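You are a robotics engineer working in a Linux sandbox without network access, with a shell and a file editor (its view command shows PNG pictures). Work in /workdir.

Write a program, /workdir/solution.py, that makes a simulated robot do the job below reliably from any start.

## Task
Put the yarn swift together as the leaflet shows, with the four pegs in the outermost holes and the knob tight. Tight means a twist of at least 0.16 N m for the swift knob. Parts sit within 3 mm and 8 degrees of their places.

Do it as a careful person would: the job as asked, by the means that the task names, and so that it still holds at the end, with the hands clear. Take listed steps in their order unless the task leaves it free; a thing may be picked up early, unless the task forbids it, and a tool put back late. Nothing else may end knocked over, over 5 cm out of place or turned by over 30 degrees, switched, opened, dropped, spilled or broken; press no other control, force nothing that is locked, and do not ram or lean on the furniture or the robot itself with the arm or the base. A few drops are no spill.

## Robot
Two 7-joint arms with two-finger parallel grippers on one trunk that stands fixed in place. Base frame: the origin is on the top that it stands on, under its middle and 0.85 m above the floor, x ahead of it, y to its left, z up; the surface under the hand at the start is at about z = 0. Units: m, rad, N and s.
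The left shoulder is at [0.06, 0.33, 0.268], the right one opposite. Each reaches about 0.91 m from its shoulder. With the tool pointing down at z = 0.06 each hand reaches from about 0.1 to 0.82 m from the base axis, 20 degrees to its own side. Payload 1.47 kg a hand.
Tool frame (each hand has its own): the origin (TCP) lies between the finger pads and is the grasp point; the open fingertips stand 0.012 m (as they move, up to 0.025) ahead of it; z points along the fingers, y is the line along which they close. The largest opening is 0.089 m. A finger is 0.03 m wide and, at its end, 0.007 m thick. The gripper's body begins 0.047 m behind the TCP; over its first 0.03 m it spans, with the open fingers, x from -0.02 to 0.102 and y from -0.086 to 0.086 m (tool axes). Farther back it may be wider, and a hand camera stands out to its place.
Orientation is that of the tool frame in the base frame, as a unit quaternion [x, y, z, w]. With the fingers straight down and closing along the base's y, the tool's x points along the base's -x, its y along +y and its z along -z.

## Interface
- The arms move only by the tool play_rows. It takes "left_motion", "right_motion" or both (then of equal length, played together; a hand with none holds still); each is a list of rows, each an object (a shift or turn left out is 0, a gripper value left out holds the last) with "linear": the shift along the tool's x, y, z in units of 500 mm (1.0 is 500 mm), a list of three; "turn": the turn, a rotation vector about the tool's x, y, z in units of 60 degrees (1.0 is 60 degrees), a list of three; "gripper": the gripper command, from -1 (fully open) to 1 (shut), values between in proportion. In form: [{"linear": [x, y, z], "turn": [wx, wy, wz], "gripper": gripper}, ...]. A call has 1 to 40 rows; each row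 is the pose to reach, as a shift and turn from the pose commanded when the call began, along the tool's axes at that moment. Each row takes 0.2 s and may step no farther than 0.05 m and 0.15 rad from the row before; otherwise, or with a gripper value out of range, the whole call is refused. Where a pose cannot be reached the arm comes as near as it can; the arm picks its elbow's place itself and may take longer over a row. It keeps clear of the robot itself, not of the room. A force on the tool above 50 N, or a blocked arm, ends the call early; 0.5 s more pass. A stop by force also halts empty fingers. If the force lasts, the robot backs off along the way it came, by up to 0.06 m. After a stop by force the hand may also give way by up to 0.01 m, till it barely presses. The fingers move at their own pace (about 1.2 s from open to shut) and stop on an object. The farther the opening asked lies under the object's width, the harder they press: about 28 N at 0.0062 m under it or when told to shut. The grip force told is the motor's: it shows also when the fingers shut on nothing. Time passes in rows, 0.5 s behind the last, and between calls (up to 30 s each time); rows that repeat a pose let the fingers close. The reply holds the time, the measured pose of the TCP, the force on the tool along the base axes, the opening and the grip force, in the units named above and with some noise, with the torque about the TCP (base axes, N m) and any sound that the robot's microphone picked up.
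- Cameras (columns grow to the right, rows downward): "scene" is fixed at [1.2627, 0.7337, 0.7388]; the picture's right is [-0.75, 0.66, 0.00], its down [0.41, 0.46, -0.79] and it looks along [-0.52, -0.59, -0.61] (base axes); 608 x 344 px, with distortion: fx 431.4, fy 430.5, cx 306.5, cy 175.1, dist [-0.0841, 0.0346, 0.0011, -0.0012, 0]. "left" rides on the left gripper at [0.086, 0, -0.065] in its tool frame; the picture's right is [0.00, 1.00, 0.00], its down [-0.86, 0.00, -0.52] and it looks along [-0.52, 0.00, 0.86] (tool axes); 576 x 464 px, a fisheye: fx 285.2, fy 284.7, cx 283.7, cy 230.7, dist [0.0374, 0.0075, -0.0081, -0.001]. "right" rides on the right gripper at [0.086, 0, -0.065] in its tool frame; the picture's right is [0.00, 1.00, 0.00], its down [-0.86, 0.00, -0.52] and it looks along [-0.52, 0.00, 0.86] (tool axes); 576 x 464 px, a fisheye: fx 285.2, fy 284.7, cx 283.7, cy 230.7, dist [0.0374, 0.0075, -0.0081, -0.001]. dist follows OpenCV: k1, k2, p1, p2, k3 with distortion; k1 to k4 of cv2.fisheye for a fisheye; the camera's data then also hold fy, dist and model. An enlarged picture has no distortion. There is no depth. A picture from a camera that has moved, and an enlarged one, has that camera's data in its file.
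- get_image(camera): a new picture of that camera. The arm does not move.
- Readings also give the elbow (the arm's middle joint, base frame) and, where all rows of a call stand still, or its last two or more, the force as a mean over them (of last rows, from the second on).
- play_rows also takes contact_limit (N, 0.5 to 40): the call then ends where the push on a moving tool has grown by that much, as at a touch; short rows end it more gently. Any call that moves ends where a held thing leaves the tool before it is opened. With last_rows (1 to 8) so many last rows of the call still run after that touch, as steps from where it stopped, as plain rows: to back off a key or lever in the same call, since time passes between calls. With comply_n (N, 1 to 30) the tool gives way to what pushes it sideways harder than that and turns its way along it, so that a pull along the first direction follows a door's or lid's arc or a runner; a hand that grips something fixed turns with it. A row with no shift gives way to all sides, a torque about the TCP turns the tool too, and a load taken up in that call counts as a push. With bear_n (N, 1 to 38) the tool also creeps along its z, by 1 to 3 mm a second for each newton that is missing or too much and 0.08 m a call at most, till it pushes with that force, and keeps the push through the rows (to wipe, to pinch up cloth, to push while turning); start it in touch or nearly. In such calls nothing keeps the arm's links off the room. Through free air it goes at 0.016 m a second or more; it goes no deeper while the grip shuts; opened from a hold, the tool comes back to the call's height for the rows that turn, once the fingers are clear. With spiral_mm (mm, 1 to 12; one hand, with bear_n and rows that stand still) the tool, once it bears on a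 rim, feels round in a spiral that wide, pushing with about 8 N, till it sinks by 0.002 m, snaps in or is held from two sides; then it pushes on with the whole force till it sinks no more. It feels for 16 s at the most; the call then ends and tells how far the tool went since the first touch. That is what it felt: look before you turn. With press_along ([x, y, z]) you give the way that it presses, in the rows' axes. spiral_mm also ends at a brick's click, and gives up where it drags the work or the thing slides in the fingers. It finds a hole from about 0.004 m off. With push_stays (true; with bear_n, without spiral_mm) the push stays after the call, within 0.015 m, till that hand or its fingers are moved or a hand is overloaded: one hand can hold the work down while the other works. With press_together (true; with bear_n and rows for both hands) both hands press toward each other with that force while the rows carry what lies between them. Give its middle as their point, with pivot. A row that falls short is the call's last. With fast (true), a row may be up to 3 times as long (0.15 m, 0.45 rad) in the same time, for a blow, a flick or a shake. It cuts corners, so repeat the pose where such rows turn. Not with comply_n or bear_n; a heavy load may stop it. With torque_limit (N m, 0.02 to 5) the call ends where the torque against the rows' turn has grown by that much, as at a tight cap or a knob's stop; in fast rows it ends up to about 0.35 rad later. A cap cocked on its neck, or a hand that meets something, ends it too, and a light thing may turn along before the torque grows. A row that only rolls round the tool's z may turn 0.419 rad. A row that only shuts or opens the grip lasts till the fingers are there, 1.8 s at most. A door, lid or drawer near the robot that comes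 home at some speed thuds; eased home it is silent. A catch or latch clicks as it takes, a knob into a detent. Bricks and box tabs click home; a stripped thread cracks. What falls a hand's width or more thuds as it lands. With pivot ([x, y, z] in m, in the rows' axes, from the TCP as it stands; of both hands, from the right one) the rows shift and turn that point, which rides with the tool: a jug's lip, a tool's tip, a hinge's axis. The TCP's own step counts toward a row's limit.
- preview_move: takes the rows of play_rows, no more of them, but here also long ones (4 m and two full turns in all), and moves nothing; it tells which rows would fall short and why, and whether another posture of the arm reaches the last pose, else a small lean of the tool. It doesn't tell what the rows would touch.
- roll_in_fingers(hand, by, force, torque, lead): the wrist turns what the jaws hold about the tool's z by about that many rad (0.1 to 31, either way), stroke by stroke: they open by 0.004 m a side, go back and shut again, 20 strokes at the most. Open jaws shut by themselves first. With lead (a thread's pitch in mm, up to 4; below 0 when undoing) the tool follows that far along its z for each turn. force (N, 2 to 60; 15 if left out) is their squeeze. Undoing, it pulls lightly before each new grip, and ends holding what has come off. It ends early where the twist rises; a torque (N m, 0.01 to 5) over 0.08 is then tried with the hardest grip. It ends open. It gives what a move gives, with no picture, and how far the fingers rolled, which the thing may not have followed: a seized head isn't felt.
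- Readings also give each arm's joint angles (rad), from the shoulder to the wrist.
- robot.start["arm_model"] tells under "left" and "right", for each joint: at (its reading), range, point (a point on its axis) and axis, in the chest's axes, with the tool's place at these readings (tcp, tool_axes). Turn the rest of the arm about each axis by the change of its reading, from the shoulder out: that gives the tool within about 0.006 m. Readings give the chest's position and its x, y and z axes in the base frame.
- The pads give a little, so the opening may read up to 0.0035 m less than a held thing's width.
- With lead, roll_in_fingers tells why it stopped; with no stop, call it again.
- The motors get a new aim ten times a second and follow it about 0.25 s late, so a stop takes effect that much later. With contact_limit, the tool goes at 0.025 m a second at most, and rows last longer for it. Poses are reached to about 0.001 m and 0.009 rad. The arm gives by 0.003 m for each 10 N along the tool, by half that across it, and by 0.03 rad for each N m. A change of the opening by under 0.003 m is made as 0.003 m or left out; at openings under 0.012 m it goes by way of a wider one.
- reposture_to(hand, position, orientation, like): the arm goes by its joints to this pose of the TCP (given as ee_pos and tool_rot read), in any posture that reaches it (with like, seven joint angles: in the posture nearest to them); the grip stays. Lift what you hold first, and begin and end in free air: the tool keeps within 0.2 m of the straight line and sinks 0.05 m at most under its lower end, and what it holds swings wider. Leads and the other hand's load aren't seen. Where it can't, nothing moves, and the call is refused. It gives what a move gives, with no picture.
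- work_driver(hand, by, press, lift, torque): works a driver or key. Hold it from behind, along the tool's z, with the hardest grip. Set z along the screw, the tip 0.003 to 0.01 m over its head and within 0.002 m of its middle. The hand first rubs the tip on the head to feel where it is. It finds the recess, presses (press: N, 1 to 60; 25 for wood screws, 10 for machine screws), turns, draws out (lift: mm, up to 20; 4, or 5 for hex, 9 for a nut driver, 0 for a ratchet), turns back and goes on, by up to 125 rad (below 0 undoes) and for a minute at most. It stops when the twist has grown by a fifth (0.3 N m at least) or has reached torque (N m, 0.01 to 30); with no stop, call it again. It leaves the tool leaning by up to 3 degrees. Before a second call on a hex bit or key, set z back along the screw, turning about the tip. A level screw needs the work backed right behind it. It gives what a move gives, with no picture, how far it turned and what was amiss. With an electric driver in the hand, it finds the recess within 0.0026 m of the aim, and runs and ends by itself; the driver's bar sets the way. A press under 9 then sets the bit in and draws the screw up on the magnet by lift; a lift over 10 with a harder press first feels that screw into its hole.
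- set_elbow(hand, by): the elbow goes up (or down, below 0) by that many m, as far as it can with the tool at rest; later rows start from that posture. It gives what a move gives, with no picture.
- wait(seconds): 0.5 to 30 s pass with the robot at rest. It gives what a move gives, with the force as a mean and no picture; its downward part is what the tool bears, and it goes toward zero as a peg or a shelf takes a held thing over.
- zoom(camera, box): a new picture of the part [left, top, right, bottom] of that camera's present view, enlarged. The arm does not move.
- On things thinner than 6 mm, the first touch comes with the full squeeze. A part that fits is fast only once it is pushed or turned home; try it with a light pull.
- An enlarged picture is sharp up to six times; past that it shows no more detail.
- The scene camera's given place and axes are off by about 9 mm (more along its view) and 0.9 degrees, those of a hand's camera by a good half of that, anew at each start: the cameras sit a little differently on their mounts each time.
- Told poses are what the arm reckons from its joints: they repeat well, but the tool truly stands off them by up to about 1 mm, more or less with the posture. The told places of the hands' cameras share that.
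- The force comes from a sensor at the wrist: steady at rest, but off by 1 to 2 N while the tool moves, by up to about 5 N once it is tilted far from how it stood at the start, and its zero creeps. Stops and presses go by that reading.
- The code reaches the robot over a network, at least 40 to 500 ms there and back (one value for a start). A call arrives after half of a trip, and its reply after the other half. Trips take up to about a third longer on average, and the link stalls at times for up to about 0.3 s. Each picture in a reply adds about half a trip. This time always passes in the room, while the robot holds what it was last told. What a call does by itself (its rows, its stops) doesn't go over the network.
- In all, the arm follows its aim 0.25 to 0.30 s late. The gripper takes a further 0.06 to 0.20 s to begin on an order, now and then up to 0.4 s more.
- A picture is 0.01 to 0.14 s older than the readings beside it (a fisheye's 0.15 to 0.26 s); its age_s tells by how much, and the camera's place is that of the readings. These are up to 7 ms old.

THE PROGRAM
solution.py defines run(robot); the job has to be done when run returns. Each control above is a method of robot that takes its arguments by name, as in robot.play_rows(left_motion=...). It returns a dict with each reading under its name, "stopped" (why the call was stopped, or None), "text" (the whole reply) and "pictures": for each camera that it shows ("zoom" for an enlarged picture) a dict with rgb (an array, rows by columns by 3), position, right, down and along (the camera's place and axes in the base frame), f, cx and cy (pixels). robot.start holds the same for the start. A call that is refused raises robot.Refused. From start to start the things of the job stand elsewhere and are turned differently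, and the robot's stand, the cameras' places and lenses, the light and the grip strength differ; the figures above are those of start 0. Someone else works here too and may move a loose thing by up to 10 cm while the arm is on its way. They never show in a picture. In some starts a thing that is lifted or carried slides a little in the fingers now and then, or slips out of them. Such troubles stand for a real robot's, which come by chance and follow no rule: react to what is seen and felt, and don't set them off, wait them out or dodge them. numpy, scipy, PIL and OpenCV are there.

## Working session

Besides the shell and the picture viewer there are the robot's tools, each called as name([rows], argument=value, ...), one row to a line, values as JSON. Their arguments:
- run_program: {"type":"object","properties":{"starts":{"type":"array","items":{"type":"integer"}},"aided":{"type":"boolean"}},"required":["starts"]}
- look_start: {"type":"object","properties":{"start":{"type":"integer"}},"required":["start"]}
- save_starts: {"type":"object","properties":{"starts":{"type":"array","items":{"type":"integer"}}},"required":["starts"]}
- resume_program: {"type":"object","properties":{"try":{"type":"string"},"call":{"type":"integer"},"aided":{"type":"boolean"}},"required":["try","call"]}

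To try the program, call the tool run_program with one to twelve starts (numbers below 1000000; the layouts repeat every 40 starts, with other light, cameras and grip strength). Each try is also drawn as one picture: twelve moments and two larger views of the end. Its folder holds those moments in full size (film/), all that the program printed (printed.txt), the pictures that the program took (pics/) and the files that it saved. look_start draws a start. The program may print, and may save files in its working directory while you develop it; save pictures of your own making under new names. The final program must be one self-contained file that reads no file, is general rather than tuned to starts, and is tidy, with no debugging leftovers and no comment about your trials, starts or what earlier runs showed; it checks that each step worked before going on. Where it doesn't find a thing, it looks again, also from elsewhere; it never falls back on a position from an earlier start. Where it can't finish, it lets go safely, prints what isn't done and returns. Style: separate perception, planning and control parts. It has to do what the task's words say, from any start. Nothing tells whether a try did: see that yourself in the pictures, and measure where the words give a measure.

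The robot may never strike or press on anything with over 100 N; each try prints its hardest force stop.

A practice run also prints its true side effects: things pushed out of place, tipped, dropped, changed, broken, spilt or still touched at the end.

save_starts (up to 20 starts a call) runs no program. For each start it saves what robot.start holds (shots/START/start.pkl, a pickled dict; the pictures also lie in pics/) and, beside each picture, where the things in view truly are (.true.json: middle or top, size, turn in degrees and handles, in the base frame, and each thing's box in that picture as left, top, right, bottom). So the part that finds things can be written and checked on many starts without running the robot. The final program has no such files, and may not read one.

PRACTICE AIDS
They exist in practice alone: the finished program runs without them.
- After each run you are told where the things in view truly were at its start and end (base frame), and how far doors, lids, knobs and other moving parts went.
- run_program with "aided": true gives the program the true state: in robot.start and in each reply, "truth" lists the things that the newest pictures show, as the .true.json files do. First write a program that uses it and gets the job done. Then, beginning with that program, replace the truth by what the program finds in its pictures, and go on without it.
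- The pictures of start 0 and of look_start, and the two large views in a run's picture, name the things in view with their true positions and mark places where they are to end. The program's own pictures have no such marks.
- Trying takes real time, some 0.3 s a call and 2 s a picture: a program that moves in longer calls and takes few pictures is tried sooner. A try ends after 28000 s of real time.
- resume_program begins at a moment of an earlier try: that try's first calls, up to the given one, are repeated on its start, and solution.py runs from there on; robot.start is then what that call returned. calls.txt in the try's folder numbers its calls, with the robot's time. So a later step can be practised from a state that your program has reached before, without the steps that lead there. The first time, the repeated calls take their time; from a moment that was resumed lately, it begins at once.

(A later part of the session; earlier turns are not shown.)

```bash
cd /workdir && cat src/c_fit.py src/d_find.py
```

```text
# ======================================================================================
# Perception: cameras and outline fitting
# ======================================================================================

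class View:
    """One picture with its lens and its camera's pose: the told one, unless a better one is given."""

    def __init__(self, picture, camera=None):
        told = np.array([picture['right'], picture['down'], picture['along']]).T
        self.pose = pose(picture['position'], Rotation.from_matrix(told).as_matrix()) if camera is None else camera
        self.focal = np.array([picture['f'], picture.get('fy', picture['f'])])
        self.centre = np.array([picture['cx'], picture['cy']])
        self.model, self.dist = picture.get('model'), picture.get('dist')
        self.rgb = cv2.GaussianBlur(picture['rgb'].astype(np.float32), (0, 0), 0.7)
        self.log = np.log(self.rgb + 8)
        self.clear = np.zeros(self.rgb.shape[:2], np.float32)      # 1 where nothing known is in the way
        self.clear[3:-3, 3:-3] = 1
        if self.model == 'fisheye':
            rows, columns = np.indices(self.clear.shape)
            self.clear[np.hypot(columns - self.centre[0], rows - self.centre[1]) > 1.02 * self.focal[0]] = 0

    def project(self, points):
        local = (points - origin(self.pose)) @ axes(self.pose)
        flat = local[..., :2] / np.maximum(local[..., 2:], 1e-3)
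        r2 = dot(flat, flat)[..., None]
        if self.model == 'fisheye':
            r = np.sqrt(r2) + 1e-9
            flat = flat / r * np.arctan(r) * np.polyval([*self.dist[::-1], 1], np.arctan(r) ** 2)
        elif self.model:
            k1, k2, p1, p2, k3 = self.dist
            r2 = np.minimum(r2, 1.5)
            flat = flat * (np.polyval([k3, k2, k1, 1], r2) + 2 * (flat @ [p2, p1])[..., None]) + r2 * [p2, p1]
        return np.clip(flat * self.focal + self.centre, -9000, 9000)

    def scale(self, point):
        """Pixels to the metre at that point."""
        return self.focal[0] / max((point - origin(self.pose)) @ axis(self.pose, 2), 0.03)

    def cover(self, clouds, margin=0):
        """Which pixels these convex bodies cover."""
        covered = np.zeros(self.clear.shape, np.uint8)
        for cloud in clouds:
            cloud = cloud[(cloud - origin(self.pose)) @ axis(self.pose, 2) > 0.004]
            if len(cloud) > 2:
                hull = cv2.convexHull(self.project(cloud).astype(np.int32))
                cv2.fillConvexPoly(covered, hull, 1)
                cv2.polylines(covered, [hull], True, 1, 2 * margin)
        return covered > 0

    def hide(self, clouds):
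        """Marks the pixels behind these convex bodies as unusable."""
        self.clear[self.cover(clouds, 3)] = 0
        return self

    def sees(self, points):
        return sample(self.clear, self.project(points)) > 0.99


def sample(image, pixels):
    """The image's values at an array of (column, row) places; zero outside."""
    flat = pixels.reshape(-1, 2).astype(np.float32)
    padded = np.pad(flat, ((0, 1024 - len(flat) % 1024), (0, 0))).reshape(-1, 1024, 2)
    values = cv2.remap(image, padded, None, cv2.INTER_LINEAR)
    return values.reshape(-1, *image.shape[2:])[:len(flat)].reshape(pixels.shape[:-1] + image.shape[2:])


def quarter_turn(v):
    return np.stack([v[..., 1], -v[..., 0]], -1)


def silhouette(view, T, clouds, count):
    """Points on the outline of a union of convex bodies, and the outward directions in the picture."""
    hulls = []
    for cloud in clouds:
        pixels = view.project(place(T, cloud)).astype(np.float32)
        order = cv2.convexHull(pixels, returnPoints=False)[:, 0]
        hulls.append((cloud[order], pixels[order], length(np.roll(pixels[order], -1, 0) - pixels[order])))
    step = sum(sides.sum() for *_, sides in hulls) / count + 1e-6
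    points, normals = [], []
    for cloud, pixels, sides in hulls:
        ends = np.cumsum(sides)
        run = np.arange(step / 2, ends[-1], step)
        this = np.searchsorted(ends, run)
        following = (this + 1) % len(cloud)
        share = (1 - (ends[this] - run) / sides[this])[:, None]
        spots = pixels[this] + share * (pixels[following] - pixels[this])
        bare = np.ones(len(run), bool)
        for _, other, _ in hulls:
            if other is not pixels:
                outward = unit(quarter_turn(np.roll(other, -1, 0) - other))
                bare &= dot(spots[:, None] - other, outward).max(1) > 1.0
        points.append((cloud[this] + share * (cloud[following] - cloud[this]))[bare])
        normals.append(unit(quarter_turn(pixels[following] - pixels[this]))[bare])
    return np.concatenate(points), np.concatenate(normals)


def outline(view, shape, T):
    """The shape's edges that the view shows at pose T: points in its own frame, normals in the picture, and which are marks."""
    found = [(*silhouette(view, T, clouds, 90), False) for clouds in shape.bodies]
    eye = origin(inverse(T) @ view.pose)
    for edges in (shape.edges, shape.marks):
        points, tangent, outward, face = edges.swapaxes(0, 1)
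        facing = (dot(unit(eye - points), face) > 0.2) | (length(face) == 0)
        spots, ahead, aside = (view.project(place(T, points + 1e-4 * v)) for v in (0, tangent, outward))
        normals = unit(quarter_turn(ahead - spots))
        normals *= np.sign(dot(normals, aside - spots))[:, None]
        found.append((points[facing], normals[facing], edges is shape.marks))
    points, normals, marked = (np.concatenate(part) for part in zip(*[(p, n, np.full(len(p), m)) for p, n, m in found]))
    seen = view.sees(place(T, points))
    return points[seen], normals[seen], marked[seen]


def coarse_fit(views, shape, guess, spread, along):
    """Cross-entropy search for the pose whose outline has the shape's tone inside it."""
    random = np.random.default_rng(0)
    free = spread > 0
    mean, cover = np.zeros(6), np.diag(spread[free] ** 2)
    tones = [view.log @ np.float32(shape.tone) for view in views]
    for blur in np.geomspace(np.clip(0.4 * spread[:3].max(), 0.0008, 0.003), 0.0004, 6):
        changes = np.tile(mean, (500, 1))
        changes[1:, free] += random.multivariate_normal(np.zeros(free.sum()), cover, 499)
        poses = nudged(guess, changes, along)
        scores = [-0.004 * length(changes[:, free] / spread[free]) ** 2]
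        for view, tone in zip(views, tones):
            points, normals, _ = outline(view, shape, poses[0])
            if len(points) > 8:
                sigma = np.clip(blur * view.scale(origin(poses[0])), 0.8, 14)
                soft = cv2.GaussianBlur(tone, (0, 0), sigma)
                keep = np.unique(np.linspace(0, len(points) - 1, 160).astype(int))
                spots, across = view.project(place(poses, points[keep])), 1.3 * sigma * normals[keep]
                step = np.tanh((sample(soft, spots - across) - sample(soft, spots + across)) / 0.3)
                scores.append((step * sample(view.clear, spots + across) * sample(view.clear, spots - across)).mean(1))
        elite = changes[np.argsort(-sum(scores))[:30]]
        mean = elite[:10].mean(0)
        cover = 0.15 * cover + 1.2 * np.atleast_2d(np.cov(elite[:, free].T))
    return nudged(guess, mean, along)


def find_edges(view, shape, spots, normals, reach):
    """Along each normal, the offset of the best colour edge, and how far it can be trusted (0 to 1)."""
    steps = np.arange(-reach - 3, reach + 4)
    line = spots[:, None] + steps[:, None] * normals[:, None]
    colour = sum(sample(view.rgb, line + side * quarter_turn(normals)[:, None]) for side in (-1.2, 0, 1.2)) / 3
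    tone = np.log(colour + 8) @ shape.tone
    slope = length(colour[:, 3:-1] - colour[:, 1:-3])
    drop = tone[:, :-4] - tone[:, 4:]
    before, here, after = slope[:, :-2], slope[:, 1:-1], slope[:, 2:]
    trust = np.tanh(here / 14) * (0.2 + 0.8 * np.tanh(np.maximum(drop[:, 1:-1], 0) / 0.12))
    trust *= (here >= before) & (here >= after)
    best = np.argmax(trust * np.exp(-0.7 * (steps[3:-3] / reach) ** 2), 1)[:, None]
    before, here, after, trust = (np.take_along_axis(v, best, 1)[:, 0] for v in (before, here, after, trust))
    return steps[3:-3][best[:, 0]] + np.clip(0.5 * (after - before) / (2 * here - before - after + 1e-6), -1, 1), trust


FAIR_SUPPORT, GOOD_SUPPORT, SURE_SUPPORT = 0.45, 0.6, 0.72


@dataclass
class Fit:
    pose: np.ndarray
    support: float          # the share of the visible outline that lies on edges, in the worst view
    hidden: bool            # too little of the outline is in view to tell

    @property
    def good(self):
        return self.support > GOOD_SUPPORT and not self.hidden


def best_fit(fits):
    return max(fits, key=lambda found: found.support)


def fine_fit(views, shape, guess, spread, along, start):
    """Robust least squares from a start that is right to a few pixels, with the guess as the prior."""
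    T, probes = start, np.diag(spread) * 1e-3
    for reach in (8, 6, 4, 4, 3, 3, 3):
        offset = np.concatenate([origin(T) - origin(guess), rotation_vector(T @ inverse(guess))])
        offset = (offset.reshape(2, 3) @ along).ravel() / np.where(spread > 0, spread, np.inf)
        rows, targets, shares = [np.eye(6)], [-offset], []
        for view in views:
            points, normals, marked = outline(view, shape, T)
            if len(points) < 12:
                continue
            spots = view.project(place(T, points))
            gaps, trust = find_edges(view, shape, spots, normals, reach)
            slopes = dot(view.project(place(nudged(T, probes, along), points)) - spots, normals).T * 1e3
            root = np.sqrt(trust / (1 + (gaps / (0.2 * reach)) ** 2) ** 1.5)
            rows.append(slopes * root[:, None])
            targets.append(gaps * root)
            on_edge = (np.abs(gaps) < 0.8 + 0.0002 * view.scale(origin(T))) * np.minimum(trust / 0.6, 1)
            shares.append(np.mean([on_edge[group].mean() for group in (marked, ~marked) if group.sum() > 5]))
        A, b = np.concatenate(rows), np.concatenate(targets)
        T = nudged(T, np.linalg.solve(A.T @ A, A.T @ b) * spread, along)
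    return Fit(T, min(shares, default=0.0), len(b) < 6 + 25)


def fit(views, shape, guess, spread, along=AXES, search=True):
    """The shape's pose near the guess; spread is the guess's doubt in shift and turn, 0 where it is fixed."""
    spread = np.array(spread, float)
    starts = [guess, coarse_fit(views, shape, guess, spread, along)] if search else [guess]
    return best_fit(fine_fit(views, shape, guess, spread, along, start) for start in starts)


# ======================================================================================
# Perception: finding the kit
# ======================================================================================

SEARCH_MARGIN = 0.14        # how far round the board loose parts are looked for


@dataclass(eq=False)
class Scene:
    """What is known of the table: the board (its pose is that of its top), the racks and the things."""
    board: np.ndarray
    racks: list = field(default_factory=list)
    things: list = field(default_factory=list)
    fitted: list = field(default_factory=list)      # those of the things that sit on the swift

    def ground(self):
        table = Solid(shifted(self.board, -(BOARD_SIZE[2] + 0.05) * Z), np.array([2.0, 2.0, 0.05]))
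        return [table, Solid(shifted(self.board, -BOARD_SIZE[2] / 2 * Z), BOARD_SIZE / 2)]

    def solids(self, without=()):
        """Everything that stands above the ground."""
        return self.racks + [s for thing in self.things if thing not in without for s in thing.solids()]

    def of(self, *kinds):
        return [thing for thing in self.things if thing.kind in kinds]

    def cross(self):
        """The fitted things that turn together on the spindle."""
        return [thing for thing in self.fitted if thing.kind in (*ARMS, PEG)]

    def threaded(self, thing):
        """How far the thing's middle lies under the spindle's tip, if it is on the spindle."""
        offset = origin(self.of(FOOT)[0].pose) + SPINDLE_TOP * Z - origin(thing.pose)
        return max(offset[2], 0) * (length(level(offset)) < 0.01)

    def is_taken(self, thing):
        """Whether the thing would stand in another one."""
        room = max(thing.kind.solids[0].half.min() - 0.005, 0.002)
        return any(solid.distance(origin(thing.pose)) < room for solid in self.solids() if solid.half[0] > 0.005)

    def mask(self, view, thing, without=()):
        """The view with all masked that may stand between the camera and the thing."""
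        floor = thing.pose[2, 3] + 0.01 * (thing.kind is FOOT)
        hulls = [solid.hull() for solid in self.solids([thing, *without])]
        return view.hide([np.maximum(hull, [-9, -9, floor]) for hull in hulls if hull[:, 2].max() > floor + 0.001])

    def off_board(self, points):
        """How far the points lie outside the board's edge; below zero over it."""
        return Solid(self.board, np.array([*BOARD_SIZE[:2] / 2, 9.0])).distance(points)

    def ground_height(self, points):
        return self.board[2, 3] - BOARD_SIZE[2] * (self.off_board(points) > 0)

    def top_height(self, points):
        """The height at which something let down at these points would come to rest."""
        height = self.ground_height(points)
        for solid in self.solids():
            if solid.half[0] > 0.012:
                over = solid.distance(level(points) + solid.pose[2, 3] * Z) < 0
                height = np.maximum(height, over * (solid.pose[2, 3] + solid.half[2]))
        return height

    def spots(self, step, margin):
        """A grid of points over the board and round it."""
        reach = BOARD_SIZE[:2] / 2 + margin
        return place(self.board, lattice(np.arange(-reach[0], reach[0], step), np.arange(-reach[1], reach[1], step), [0.0]))


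def find_mount(views, tool):
    """The camera's pose in the tool frame, from its pictures of the open fingers; None if they are unclear."""
    found = fit(views, OPEN_FINGERS, tool, [0.006] * 3 + [0.012] * 3)
    return inverse(found.pose) @ views[0].pose if found.support > SURE_SUPPORT else None


def find_board(views):
    """The pose of the board, to a few cm, from the patch of felt in any of the pictures; None if there is none."""
    step, size = 0.01, 241
    grid = lattice(*[(np.arange(size) - size // 2) * step] * 2, [BOARD_SIZE[2]])
    votes, seen = np.zeros(len(grid)), np.full(len(grid), 0.3)
    for view in views:
        red, green, blue = sample(view.log, view.project(grid)).T
        felt = (green - red > 0.03) & (green - red < 0.35) & (green - blue > -0.04) & (green - blue < 0.22) & (green > 4.1)
        weight = view.sees(grid) * (length(grid - origin(view.pose)) < 1.8) * (length(grid) < 1.15)
        votes, seen = votes + felt * weight, seen + weight
    evidence = np.float32(np.sqrt(votes / seen)).reshape(size, size)
    long, wide = np.rint(BOARD_SIZE[:2] / step).astype(int) | 1
    best, board = 0.15, None
    for angle in np.radians(np.arange(0, 180, 3)):
        turned = sample(evidence, (grid @ spin(Z, angle).T)[:, 1::-1] / step + size // 2).reshape(size, size)
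        inside, around = cv2.blur(turned, (wide, long)), cv2.blur(turned, (wide + 12, long + 12))
        score = (2 * inside - 1.75 * around).ravel()
        if score.max() > best:
            best, board = score.max(), pose(spin(Z, angle) @ grid[score.argmax()], spin(Z, angle))
    return board


def fit_board(view, rough):
    """The board's pose, by the edges of its felt in a near view."""
    guess = find_board([view])
    return fit([view], FELT, rough if guess is None else guess, [0.02, 0.02, 0, 0, 0, 0.04]).pose


def unseen_room(board):
    """The room over the board in which parts may stand that have not been found yet."""
    return Solid(board, np.array([*BOARD_SIZE[:2] / 2, RACK_HEIGHT + PEG_LENGTH]))


def likeness(kind, views, poses, probes=slice(None)):
    """From -1 to 1 for each pose: whether the part's tone is there and not beside it, over the views that show it."""
    points = place(poses, kind.probes[probes].reshape(-1, 3))
    total, seen = np.zeros(len(poses)), np.full(len(poses), 0.15)
    for view in views:
        pixels = view.project(points)
        tone, clear = sample(view.log @ np.float32(kind.shape.tone), pixels), sample(view.clear, pixels).mean(1)
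        weight = (clear > 0.9) * np.minimum(0.45 / length(origin(poses) - origin(view.pose)), 1) ** 3
        total, seen = total + weight * np.tanh((tone[:, ::2] - tone[:, 1::2]) / 0.25).mean(1), seen + weight
    return total / seen


def likely_poses(kind, views, poses, count, apart):
    """The best few of the poses, no two of them nearer than `apart`."""
    if len(poses) > 3000:
        poses = poses[np.argsort(-likeness(kind, views, poses, slice(0, 12, 3)))[:3000]]
    scores, best = likeness(kind, views, poses), []
    while len(best) < count and scores.max(initial=0) > 0.25:
        best.append(poses[scores.argmax()])
        scores[length(level(origin(poses) - origin(best[-1]))) < apart] = 0
    return best


def resting_spots(scene):
    """Points on the ground and on top of things where a loose part could lie."""
    spots = level(scene.spots(0.005, SEARCH_MARGIN))
    ground, top = scene.ground_height(spots), scene.top_height(spots)
    return np.concatenate([spots + ground[:, None] * Z, (spots + top[:, None] * Z)[top > ground]])


def arm_guesses(views, spots):
    """Arm poses that would put two of its holes on two dark dots."""
    dots = np.array([origin(T) for T in likely_poses(HOLE, views, pose(spots + ARM_HEIGHT * Z), 60, 0.015)])
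    guesses = [shifted(pose(a - ARM_HEIGHT / 2 * Z, spin(Z, bearing(b - a))), -inner * unit(b - a))
               for a, b in itertools.permutations(dots, 2) for inner, outer in itertools.combinations([*-HOLES[::-1], *HOLES], 2)
               if abs(length(b - a) - (outer - inner)) < 0.006 and abs(a[2] - b[2]) < 0.002]
    return np.reshape(guesses, (-1, 4, 4))


def guesses(kind, views, scene):
    """Rough poses at which a part of this kind may be, the likeliest first."""
    spots = resting_spots(scene)
    if kind in ARMS:
        return likely_poses(kind, views, arm_guesses(views, spots), 4, 0.02)
    if kind is not PEG:
        return likely_poses(kind, views, pose(spots + kind.height / 2 * Z), 2 if kind is FOOT else 6, 0.025)
    over_board = spots[(scene.off_board(spots) < 0) & (spots[:, 2] < scene.board[2, 3] + 0.001)]
    return likely_poses(kind, views, pose(over_board + (RACK_HEIGHT + PEG_LENGTH / 2 - TENON) * Z), 8, 0.02)


def lying_peg_guesses(views, scene):
    spots = resting_spots(scene)[::2] + PEG.width / 2 * Z
    darkest = sum(sample(v.log @ np.float32(BROWN), v.project(spots)) * v.sees(spots) for v in views)
    spots = spots[np.argsort(-darkest / (0.3 + sum(v.sees(spots) for v in views)))[:1500]]
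    turns = spin(Z, np.radians(np.arange(0, 360, 10))) @ spin(Y, np.pi / 2)
    return likely_poses(PEG, views, pose(spots[:, None], turns).reshape(-1, 4, 4), 6, 0.03)


def shape_at(kind, T):
    return STANDING_PEG if kind is PEG and axis(T, 2)[2] > 0.9 else kind.shape


def brass_mismatch(view, T):
    """The share of a knob at this pose that shows brass where it should not, or none where it should."""
    head, boss = (view.cover([place(T, cloud)]) & (view.clear > 0) for cloud in (KNOB.shape.bodies[0][0], BOSS))
    if origin(inverse(T) @ view.pose)[2] > 0:
        boss &= ~head
    brass = view.log[..., 1] - view.log[..., 2] > 0.65
    return np.sum((brass ^ boss) & (head | boss)) / (head.sum() + 1)


def tipped_starts(kind, T):
    """The other ways in which a part may lie at that place."""
    if kind not in (WASHER, KNOB):
        return [T]
    leaning = [pose(origin(T), spin(heading(a), 0.55)) for a in np.arange(5) * 0.4 * np.pi]
    on_edge = [pose(origin(T) + (kind.width - kind.height) / 2 * Z, spin(heading(a), np.pi / 2))
               for a in np.arange(8 if kind is KNOB else 4) * np.pi / 4]
    return leaning + on_edge + [T @ FLIP] * (kind is KNOB)


def settle_pose(kind, view, guess, doubt=0.004):
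    """The best fit near the guess: upright if that explains the outline, else however the part is tipped."""
    def refined(start, spread):
        found = fit([view], shape_at(kind, guess), start, [doubt, doubt, *spread, kind.turn_doubt], axes(start))
        found.support -= 1.5 * brass_mismatch(view, found.pose) if kind is KNOB else 0
        return found

    tip = {WASHER: 0.3, KNOB: 0.3, PEG: 0.08}.get(kind, 0.04)
    loose = [0.008 if kind is PEG else 0.003, tip, tip]
    if angle_between(axis(guess, 2), Z) > 0.1:
        lying = kind is PEG and axis(guess, 2)[2] < 0.5
        return best_fit(refined(T, loose) for T in [guess] + [guess @ pose(-0.008 * Z) @ FLIP] * bool(lying))
    upright = refined(pose(origin(guess), swing(axis(guess, 2), Z) @ axes(guess)), [0.0007 * (kind is not PEG), 0, 0])
    if upright.support > {FOOT: -1, PEG: SURE_SUPPORT}.get(kind, 0.85):
        return upright
    tipped = best_fit(refined(T, loose) for T in tipped_starts(kind, upright.pose))
    return tipped if tipped.support > upright.support + 0.08 else upright


def shows(view, thing):
    """Whether most of the thing is in the picture, and in its own colour."""
    points = place(thing.pose, thing.kind.probes[:, 0])
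    if view.sees(thing.hull()).mean() < 0.5 or not view.sees(points).any():
        return False
    red, green, _ = np.median(sample(view.log, view.project(points[view.sees(points)])), axis=0)
    low, high = thing.kind.redness
    return low < red - green < high


def fit_held(kind, view, guess):
    """The pose of a part between the pads, which fix it but for a slide and a turn in their plane."""
    turn = kind.turn_doubt if kind is KNOB else 0.004 * (kind in ARMS)
    stayed = fit([view], kind.shape, guess, [0.001, 0.0003, 0.001, 0.005, 0.03, turn], axes(guess), search=False)
    slid = fit([view], kind.shape, guess, [0.004, 0.0003, 0.004, 0.005, 0.08, turn], axes(guess))
    return slid if slid.support > stayed.support + 0.03 else stayed


def fit_turned(view, arm):
    """The pose of an arm that may have turned on the spindle."""
    fits = []
    for angle, doubt in ((0, 0.02), (0, 0.2), (0.35, 0.2), (-0.35, 0.2), (0.7, 0.15), (-0.7, 0.15)):
        guess = arm.pose @ pose(R=spin(Z, angle))
        fits.append(fit([view], arm.kind.shape, guess, [0.0015, 0.0015, 0.001, 0.002, 0.005, doubt], axes(guess)))
        if fits[-1].support > SURE_SUPPORT:
            break
    return best_fit(fits)


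def fit_seated(view, thing, depth):
    """The pose of a part that was let go over its seat, and may have stuck up to that much higher."""
    aside, up, tip = {PEG: (0.001, 0.002, 0.02), KNOB: (0.0007, 0.003, 0.03), WASHER: (0.0007, 0.004, 0.02)}.get(
        thing.kind, (0.001, 0.004, 0.01))
    spread = [aside, aside, up, tip, tip, 2 * thing.kind.turn_doubt]
    fits = [fit([view], shape_at(thing.kind, thing.pose), shifted(thing.pose, height * Z), spread, axes(thing.pose))
            for height in np.arange(0, depth + 0.003, 0.009)]
    return fits[0] if fits[0].support > best_fit(fits).support - 0.05 else best_fit(fits)


def notch_evidence(views, T):
    """How much better the arm's middle hole shows on the floor of a notch than on its top face, from -1 to 1."""
    trust = []
    for depth in (0.0, ARM_HEIGHT / 2):
        hole = Shape(WOOD, edges=hole_edge((ARM_HEIGHT / 2 - depth) * Z, 0.0046, Z))
        trust.append(sum(fit([view], hole, T, [1e-4, 1e-4, 0, 0, 0, 0], search=False).support for view in views))
    return trust[1] - trust[0]


def racks_under(pegs, board):
    """The racks' solids, from the pegs that stand in them."""
    racks = []
    for a, b in itertools.combinations_with_replacement([origin(peg.pose) for peg in pegs], 2):
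        if length(a - b) < 0.1:
            middle = level(a + b) / 2 + (board[2, 3] + RACK_HEIGHT / 2) * Z
            half = np.array([length(a - b) + 2 * RACK_OVERHANG, RACK_WIDTH, RACK_HEIGHT]) / 2
            racks.append((Solid(pose(middle, axes(board)), half), length(a - b)))
    pairs = [rack for rack, span in racks if span > 0]
    return pairs + [rack for rack, span in racks if span == 0 and all(p.distance(origin(rack.pose)) > 0 for p in pairs)]
```

```bash
cd /workdir && sed -n 1,330p src/e_plan.py
```

```text
# ======================================================================================
# Planning: arm postures
# ======================================================================================

SIDES = ('left', 'right')
DOWN = np.diag([-1.0, 1.0, -1.0])       # the tool's axes with the fingers straight down
ELBOW_OUT = np.radians(22)              # the preferred lean of the elbow, away from the other arm


class Arm:
    """The kinematics and the bulk of one arm."""

    def __init__(self, start, side):
        model = start['arm_model'][side]
        chest = pose(start['chest position'], np.array(start['chest axes']).T)
        self.outward = 1.0 if side == 'left' else -1.0
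        self.rest = np.array(model['at'])
        self.low, self.high = np.array(model['range']).T
        self.points = place(chest, np.array(model['point']))
        self.axes = unit(np.array(model['axis']) @ axes(chest).T)
        self.rest_tool = chest @ pose(model['tcp'], Rotation.from_matrix(np.array(model['tool_axes']).T).as_matrix())
        self.shoulder, _, upper, elbow, wrist, _, flange = self.points
        inward = -0.075 * self.outward * self.axes[1]
        bulk = [(1, self.shoulder + inward, self.shoulder + 0.3 * (upper - self.shoulder) + inward, 2, 0.06),
                (1, self.shoulder, upper, 4, 0.06), (3, elbow, elbow + 0.07 * self.outward * self.axes[3], 2, 0.058),
                (3, elbow, wrist, 6, 0.062), (5, flange, flange - 0.05 * self.axes[6] * np.sign(
                    self.axes[6] @ axis(self.rest_tool, 2)), 2, 0.048)]
        self.carrier = np.concatenate([[joint] * count for joint, _, _, count, _ in bulk])
        self.centres = np.concatenate([np.linspace(a, b, count) for _, a, b, count, _ in bulk])
        self.radii = np.concatenate([[radius] * count for *_, count, radius in bulk])

    def frames(self, q):
        """For each joint, the motion of the link behind it from where it is at the model's readings."""
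        T, out = pose(), []
        for j in range(7):
            turn = spin(self.axes[j], q[..., j] - self.rest[j])
            T = T @ pose(self.points[j] - turn @ self.points[j], turn)
            out.append(T)
        return np.stack(out, -3)

    def tool(self, q):
        return self.frames(q)[..., 6, :, :] @ self.rest_tool

    def spheres(self, q, carried):
        """Centres and radii of the spheres that cover the links and, after them, what the tool carries."""
        frames = self.frames(q)
        links = frames[..., self.carrier, :, :]
        centres = rotate(axes(links), self.centres) + origin(links)
        tool = frames[..., 6, :, :] @ self.rest_tool
        return np.concatenate([centres, place(tool, carried[:, :3])], -2), np.concatenate([self.radii, carried[:, 3]])

    def postures(self, tools, samples=88):
        """Inverse kinematics, by stepping through the last joint: (tool index, joint angles, elbow lean, stretch)."""
        a, (S, _, _, E, W, _, F) = self.axes, self.points
        index = np.repeat(np.arange(len(tools)), samples)
        d7 = np.tile(np.linspace(self.low[6] + 0.05, self.high[6] - 0.05, samples) - self.rest[6], len(tools))
        motion, back = (tools @ inverse(self.rest_tool))[index], spin(a[6], -d7)
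        reach = rotate(axes(motion), back @ (W - F) + F) + origin(motion) - S
        u, v = W - E, S - E
        across = length(np.cross(u, a[3])) * length(np.cross(v, a[3]))
        cos4 = (u @ u + v @ v - 2 * (u @ a[3]) * (v @ a[3]) - dot(reach, reach)) / (2 * across)
        index, d7, R6, reach, cos4 = (x[np.abs(cos4) < 1] for x in (index, d7, axes(motion) @ back, reach, cos4))
        fold = angle_about(a[3], u, v)
        d4 = fold - np.sign(fold) * np.arccos(cos4)
        R4, line = spin(a[3], d4), unit(reach)
        aim = swing(R4 @ u - v, line)
        a5, a6 = aim @ R4 @ a[4], R6 @ a[5]
        along = dot(a5, line) * dot(a6, line)
        cosine, sine = dot(a5, a6) - along, dot(np.cross(line, a5), a6)
        ratio = (a[4] @ a[5] - along) / np.maximum(np.hypot(cosine, sine), 1e-9)
        R3 = spin(line, np.arctan2(sine, cosine) + [[1], [-1]] * np.arccos(np.clip(ratio, -1, 1))) @ aim
        lean = -self.outward * angle_about(line, Z, R3 @ -v)
        branch, keep = np.nonzero((np.abs(ratio) < 1) & (np.abs(lean - ELBOW_OUT) < 0.9))
        R3, lean = R3[branch, keep], lean[branch, keep]
        upper, wrist = R3 @ a[2], (R3 @ R4[keep]).swapaxes(1, 2) @ R6[keep]
        d1 = angle_about(a[0], a[1], np.array([1, -1])[:, None, None] * np.cross(a[0], upper))
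        d2 = angle_about(a[1], a[2], rotate(spin(a[0], -d1), upper))
        d3 = angle_about(a[2], a[1], spin(a[1], -d2) @ spin(a[0], -d1) @ R3 @ a[1])
        d5 = angle_about(a[4], a[5], wrist @ a[5])
        d6 = angle_about(a[5], a[4], spin(a[4], -d5) @ wrist @ a[4])
        middle = (self.low + self.high) / 2
        q = wrap(np.stack(np.broadcast_arrays(d1, d2, d3, d4[keep], d5, d6, d7[keep]), -1) + self.rest - middle) + middle
        branch, good = np.nonzero(np.all((q > self.low + 0.03) & (q < self.high - 0.03), -1) & (np.abs(q[..., 2]) < 1.9))
        return index[keep][good], q[branch, good], lean[good], length(reach[keep][good])


def least_of_each(index, cost, values, count):
    """For each index below count: the value with the least cost, and that cost (inf where there is none)."""
    order = np.argsort(-cost)
    best, least = np.zeros((count, values.shape[1])), np.full(count, np.inf)
    best[index[order]], least[index[order]] = values[order], cost[order]
    return best, least


def gaps(solids, centres, radii, margin=0.0):
    """For each solid, how near the spheres come to it (over the last axis of spheres)."""
    return np.array([(s.distance(centres, margin) - radii).min(-1) for s in solids] + [np.ones(centres.shape[:-2])])


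def sphere_gap(centres, radii, others, other_radii):
    return (length(centres[..., :, None, :] - others[..., None, :, :]) - radii[:, None] - other_radii).min((-1, -2))


def shortfall(gap, wanted):
    """0 where the gap is as wanted or more, 1 where it is shut."""
    return np.maximum(1 - gap / wanted, 0)


def blocked_sight(solids, eyes, target):
    """For each eye, from 0 to 1 or more: how much the solids are in its way to the target."""
    rays = np.linspace(target + 0.02 * unit(eyes - target), eyes, 25, axis=1)
    return shortfall(gaps(solids, rays, 0.0).min(0), 0.018)


def between(a, b, count):
    """Evenly spaced poses from a to b."""
    share = np.linspace(0, 1, count)[:, None]
    turn = rotation_vector(b @ inverse(a))
    return nudged(a, share * np.concatenate([origin(b) - origin(a), turn]))


def backed_off(tools, distance):
    return shifted(tools, -distance * axis(tools, 2))


# ======================================================================================
# Planning: grasps, placings, viewpoints and routes
# ======================================================================================

COARSE_HAND = np.concatenate([PALM_SPHERES[21:], mm([[0, 35, -20, 35], [0, -35, -20, 35], [0, 0, 5, 25]])])
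HOVER, LIFT, RETREAT = 0.07, 0.03, 0.05


def approach_opening(kind):
    return kind.width + 0.013


def release_opening(kind):
    return kind.width + 0.008


def hand_spheres(*openings):
    return np.concatenate([PALM_SPHERES] + [finger_spheres(opening) for opening in openings])


def part_spheres(kind, hold):
    """Spheres that cover a held part, in the tool frame."""
    half = kind.solids[0].half
    radius = half.min()
    centres = lattice(*[np.linspace(radius - h, h - radius, int(np.ceil(1.2 * (h - radius) / radius)) + 1) for h in half])
    return np.column_stack([place(hold, centres), np.full(len(centres), radius)])


def holds(kind):
    """The ways to hold a part, as its poses in the tool frame; the fingertips end above its underside."""
    out, tip = [], fingertip(kind.width)
    for lean in np.radians(sorted({*kind.leans, *np.negative(kind.leans)}, key=abs)):
        R, low_side = spin(Y, lean) @ DOWN, -np.sign(lean)
        if kind is PEG:
            out.append(inverse(pose(0.033 * Z - R @ [0, 0, tip - 0.006 - 0.01 * np.cos(lean)], R)))
            continue
        height = kind.grip_span[0] - (R @ [0.0145 * low_side, 0, tip])[2]
        for off_centre in [0.0] if kind in ARMS else mm(0, 4, 8) * low_side if lean else mm(0, 6, -6):
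            out.append(inverse(pose(height * Z - level(R @ [off_centre, 0, tip - 0.006]), R)))
    from_below = [hold @ FLIP for hold in out if kind is KNOB and axis(hold, 2)[2] < -0.6]
    return np.array(out + from_below)


def pinched(hold):
    """The hold as closing pads make it: in their middle, with the part's y along theirs."""
    up = unit(axis(hold, 2) * [1, 0, 1])
    return pose(origin(hold) * [1, 0, 1], np.column_stack([np.cross(Y, up), Y, up]))


def seating_tool(kind, seat, hold, near):
    """The tool pose, turned like `near`, that has the held part on its seat."""
    turn = angle_about(axis(seat.pose, 2), axis(seat.pose, 1), axis(near @ hold, 1))
    return seat.pose @ pose(R=spin(Z, np.round(turn / np.pi) * np.pi if kind in ARMS else turn)) @ inverse(hold)


def following(tool, kind, before, after):
    """The tool pose, moved as a part has moved."""
    R = axes(after) @ axes(before).T if kind in ARMS else swing(axis(before, 2), axis(after, 2))
    return pose(origin(after), R) @ shifted(tool, -origin(before))


def pad_contact(kind, hold):
    """Over what length the pads lie against a part held so."""
    points = place(hold, np.linspace(*kind.grip_span, 30)[:, None] * Z)
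    depth = fingertip(kind.width) - PAD_INSET - points[..., 2]
    inside = (np.abs(points[..., 0]) < PAD_HALF_WIDTH) & (depth > 0) & (depth < PAD_LENGTH)
    return inside.mean(-1) * np.ptp(kind.grip_span)


def turns_about(kind, T):
    """The part's pose, turned about its own z in all the ways that it is taken or put."""
    if kind not in ARMS:
        side = np.cross(Z, axis(T, 2)) if abs(axis(T, 2)[2]) < 0.99 else Y
        T = T @ pose(R=spin(Z, angle_about(axis(T, 2), axis(T, 1), side)))
    return T @ pose(R=spin(Z, np.arange(kind.turns) * 2 * np.pi / kind.turns))


@dataclass(eq=False)
class Seat:
    """Where a part belongs: a point on another thing, reached straight down from `depth` above it."""
    base: Thing
    offset: np.ndarray              # the part's middle in the frame of the base
    depth: float
    short: float = 0.0015           # how far above its place the fingers let it go
    angle: float = 0.0              # the bearing of its x
    across: Thing = None            # an arm that it has to cross at right angles
    slack: float = 0.004            # by how much it may stop above that and still sink home by itself
    tilt: float = 0.0               # about its y
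    shallow: bool = False           # so that its height alone does not tell whether it is on

    @property
    def pose(self):
        angle = bearing(axis(self.across.pose, 0)) + np.pi / 2 if self.across else self.angle
        return pose(origin(self.base.pose @ pose(self.offset)), spin(Z, angle) @ spin(Y, self.tilt))

    def bears(self, thing):
        offset = origin(thing.pose) - origin(self.pose)
        return length(level(offset)) < 0.004 and offset[2] < 0.004 and angle_between(axis(thing.pose, 2), Z) < 0.12

    def landmarks(self):
        """Points of the base by which a picture tells where the seat is."""
        if self.base.kind not in ARMS:
            return place(self.base.pose, np.concatenate([ring(0.058, 0.013, 24), ring(0.019, HUB_TOP, 12)]))
        hole = self.offset * X + ARM_HEIGHT / 2 * Z
        return place(self.base.pose, hole + np.concatenate([ring(radius, 0.0, 12) for radius in (0.006, 0.016, 0.035)]))


@dataclass
class Reach:
    """A tool pose for one hand, and the posture in which the arm comes to it."""
    side: str
    tool: np.ndarray
    posture: np.ndarray
    cost: float = 0.0


@dataclass
class Route:
    """A way to a tool pose: straight to `rise`, by the joints to `over`, then straight on; or straight all the way."""
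    cost: float
    postures: np.ndarray
    rise: np.ndarray = None
    over: Reach = None


class Planner:
    def __init__(self, start, scene):
        self.arms = {side: Arm(start, side) for side in SIDES}
        self.scene = scene
        self.shunned = {side: [] for side in SIDES}     # postures that have not worked
        self.trunk = [Solid(pose(0.35 * Z), np.array([0.04, 0.04, 0.35]), True)] + [
            Solid(pose(level(arm.shoulder) + 0.165 * Z), np.array([0.066, 0.066, 0.165]), True) for arm in self.arms.values()]

    def supposing(self, things):
        """A planner for the same table with these things on it."""
        other = copy.copy(self)
        other.scene = Scene(self.scene.board, self.scene.racks, list(things))
        return other

    def exposure(self, side, centres, radii, ceiling):
        """How far the spheres dip below the ceiling away from the board, where nothing is known of the table."""
        away = np.minimum(self.scene.off_board(centres) - 0.09, length(level(centres - self.arms[side].shoulder)) - 0.15)
        return np.minimum(np.clip(away + radii, 0, 0.1), np.clip(ceiling - centres[..., 2] + radii, 0, 0.1)).max(-1) / 0.1

    def body_gap(self, side, centres, radii):
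        """How near the forearm and hand come to the trunk, to their own upper arm and to the table."""
        carrier = self.arms[side].carrier
        near, far = np.sum(carrier == 1), len(carrier) - 5
        outer, outer_radii = centres[..., far:, :], radii[far:]
        own = sphere_gap(outer, outer_radii, centres[..., :near, :], radii[:near])
        trunk = gaps(self.trunk, centres[..., near:, :], radii[near:]).min(0)
        table = (centres[..., near:len(carrier), 2] - radii[near:len(carrier)]).min(-1) - 0.1
        return np.minimum(np.minimum(own, trunk), table + 0.04)

    def postures(self, side, tools, near=None):
        """The easiest posture for each tool pose and its cost; with near, the nearest posture and how far it is."""
        arm = self.arms[side]
        index, q, lean, stretch = arm.postures(tools)
        if near is not None:
            return least_of_each(index, np.abs(q - np.broadcast_to(near, (len(tools), 7))[index]).max(1), q, len(tools))
        centres, radii = arm.spheres(q, COARSE_HAND)
        gap = self.body_gap(side, centres, radii)
        other = level(self.arms[SIDES[side == 'left']].shoulder)
        crowding = Solid(pose(other + 0.25 * Z), np.array([0.085, 0.085, 0.25]), True).distance(centres) - radii
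        cost = (((lean - ELBOW_OUT) / 0.45) ** 2 + 3 * shortfall(np.minimum(q - arm.low, arm.high - q).min(1), 0.35) ** 2
                + 2 * (np.maximum(stretch - 0.61, 0) / 0.03) ** 2 + 3 * (np.abs(q[:, 4]) > 1.75)
                + 6 * shortfall(gap, 0.05) ** 2 + 6 * shortfall(crowding.min(1), 0.06) ** 2
                + 3 * self.exposure(side, centres, radii, 0.3))
        for failed in self.shunned[side]:
            cost += 8 * shortfall(np.abs(q - failed).max(1), 0.7)
        return least_of_each(index, np.where(gap > 0.005, cost, np.inf), q, len(tools))

    def crowding(self, paths, spheres, solids):
        """The cost of how near the hand comes to things along each path of tool poses; inf where it touches."""
        cost, middle = np.full(len(paths), np.inf), origin(paths).mean((0, 1))
        live = gaps(self.scene.ground(), place(paths[:, 0], spheres[:, :3]), spheres[:, 3]).min(0) > 0
        centres = place(paths[live], spheres[:, :3])
        room = gaps([s for s in solids if s.distance(middle) < 0.22], centres, spheres[:, 3], 0.0015).min(-1)
        cost[live] = np.where(room > 0, (0.008 / (np.abs(room) + 0.004)) ** 2, np.inf).sum(0)
        return cost

    def rate(self, side, tools, cost, stops, now):
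        """Adds the arm's cost to that of each tool pose; the arm comes from stops[0] and passes the others."""
        cost, postures = cost.copy(), np.zeros((len(tools), 7))
        live = np.flatnonzero(np.isfinite(cost))
        if len(live):
            q, strain = self.postures(side, tools[live])
            cost[live] += strain
            live, q = live[np.isfinite(strain)], q[np.isfinite(strain)]
        for stop in stops[::-1] if len(live) else ():
            postures[live], change = self.postures(side, stop[live], q)
            cost[live] += np.where(change < 0.9, change, np.inf)
        return cost + 0.25 * np.abs(postures - now).max(1), postures

    def grasp_paths(self, tools):
        return np.stack([backed_off(tools, d) for d in np.linspace(0, HOVER, 5)] + [shifted(tools, LIFT * Z)], 1)

    def clear_of_ground(self, thing, tools):
        """The tool poses, raised as far as needed for the fingers to close over what the thing lies on."""
        spheres = hand_spheres(approach_opening(thing.kind), thing.kind.width)
        under = [s for s in self.scene.solids([thing]) if s.pose[2, 3] + s.half[2] < thing.pose[2, 3] - thing.kind.height / 3]
        depth = gaps(self.scene.ground() + under, place(tools, spheres[:, :3]), spheres[:, 3]).min(0)
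        return shifted(tools, np.clip(0.0008 - depth, 0, 0.02)[:, None] * Z)
```

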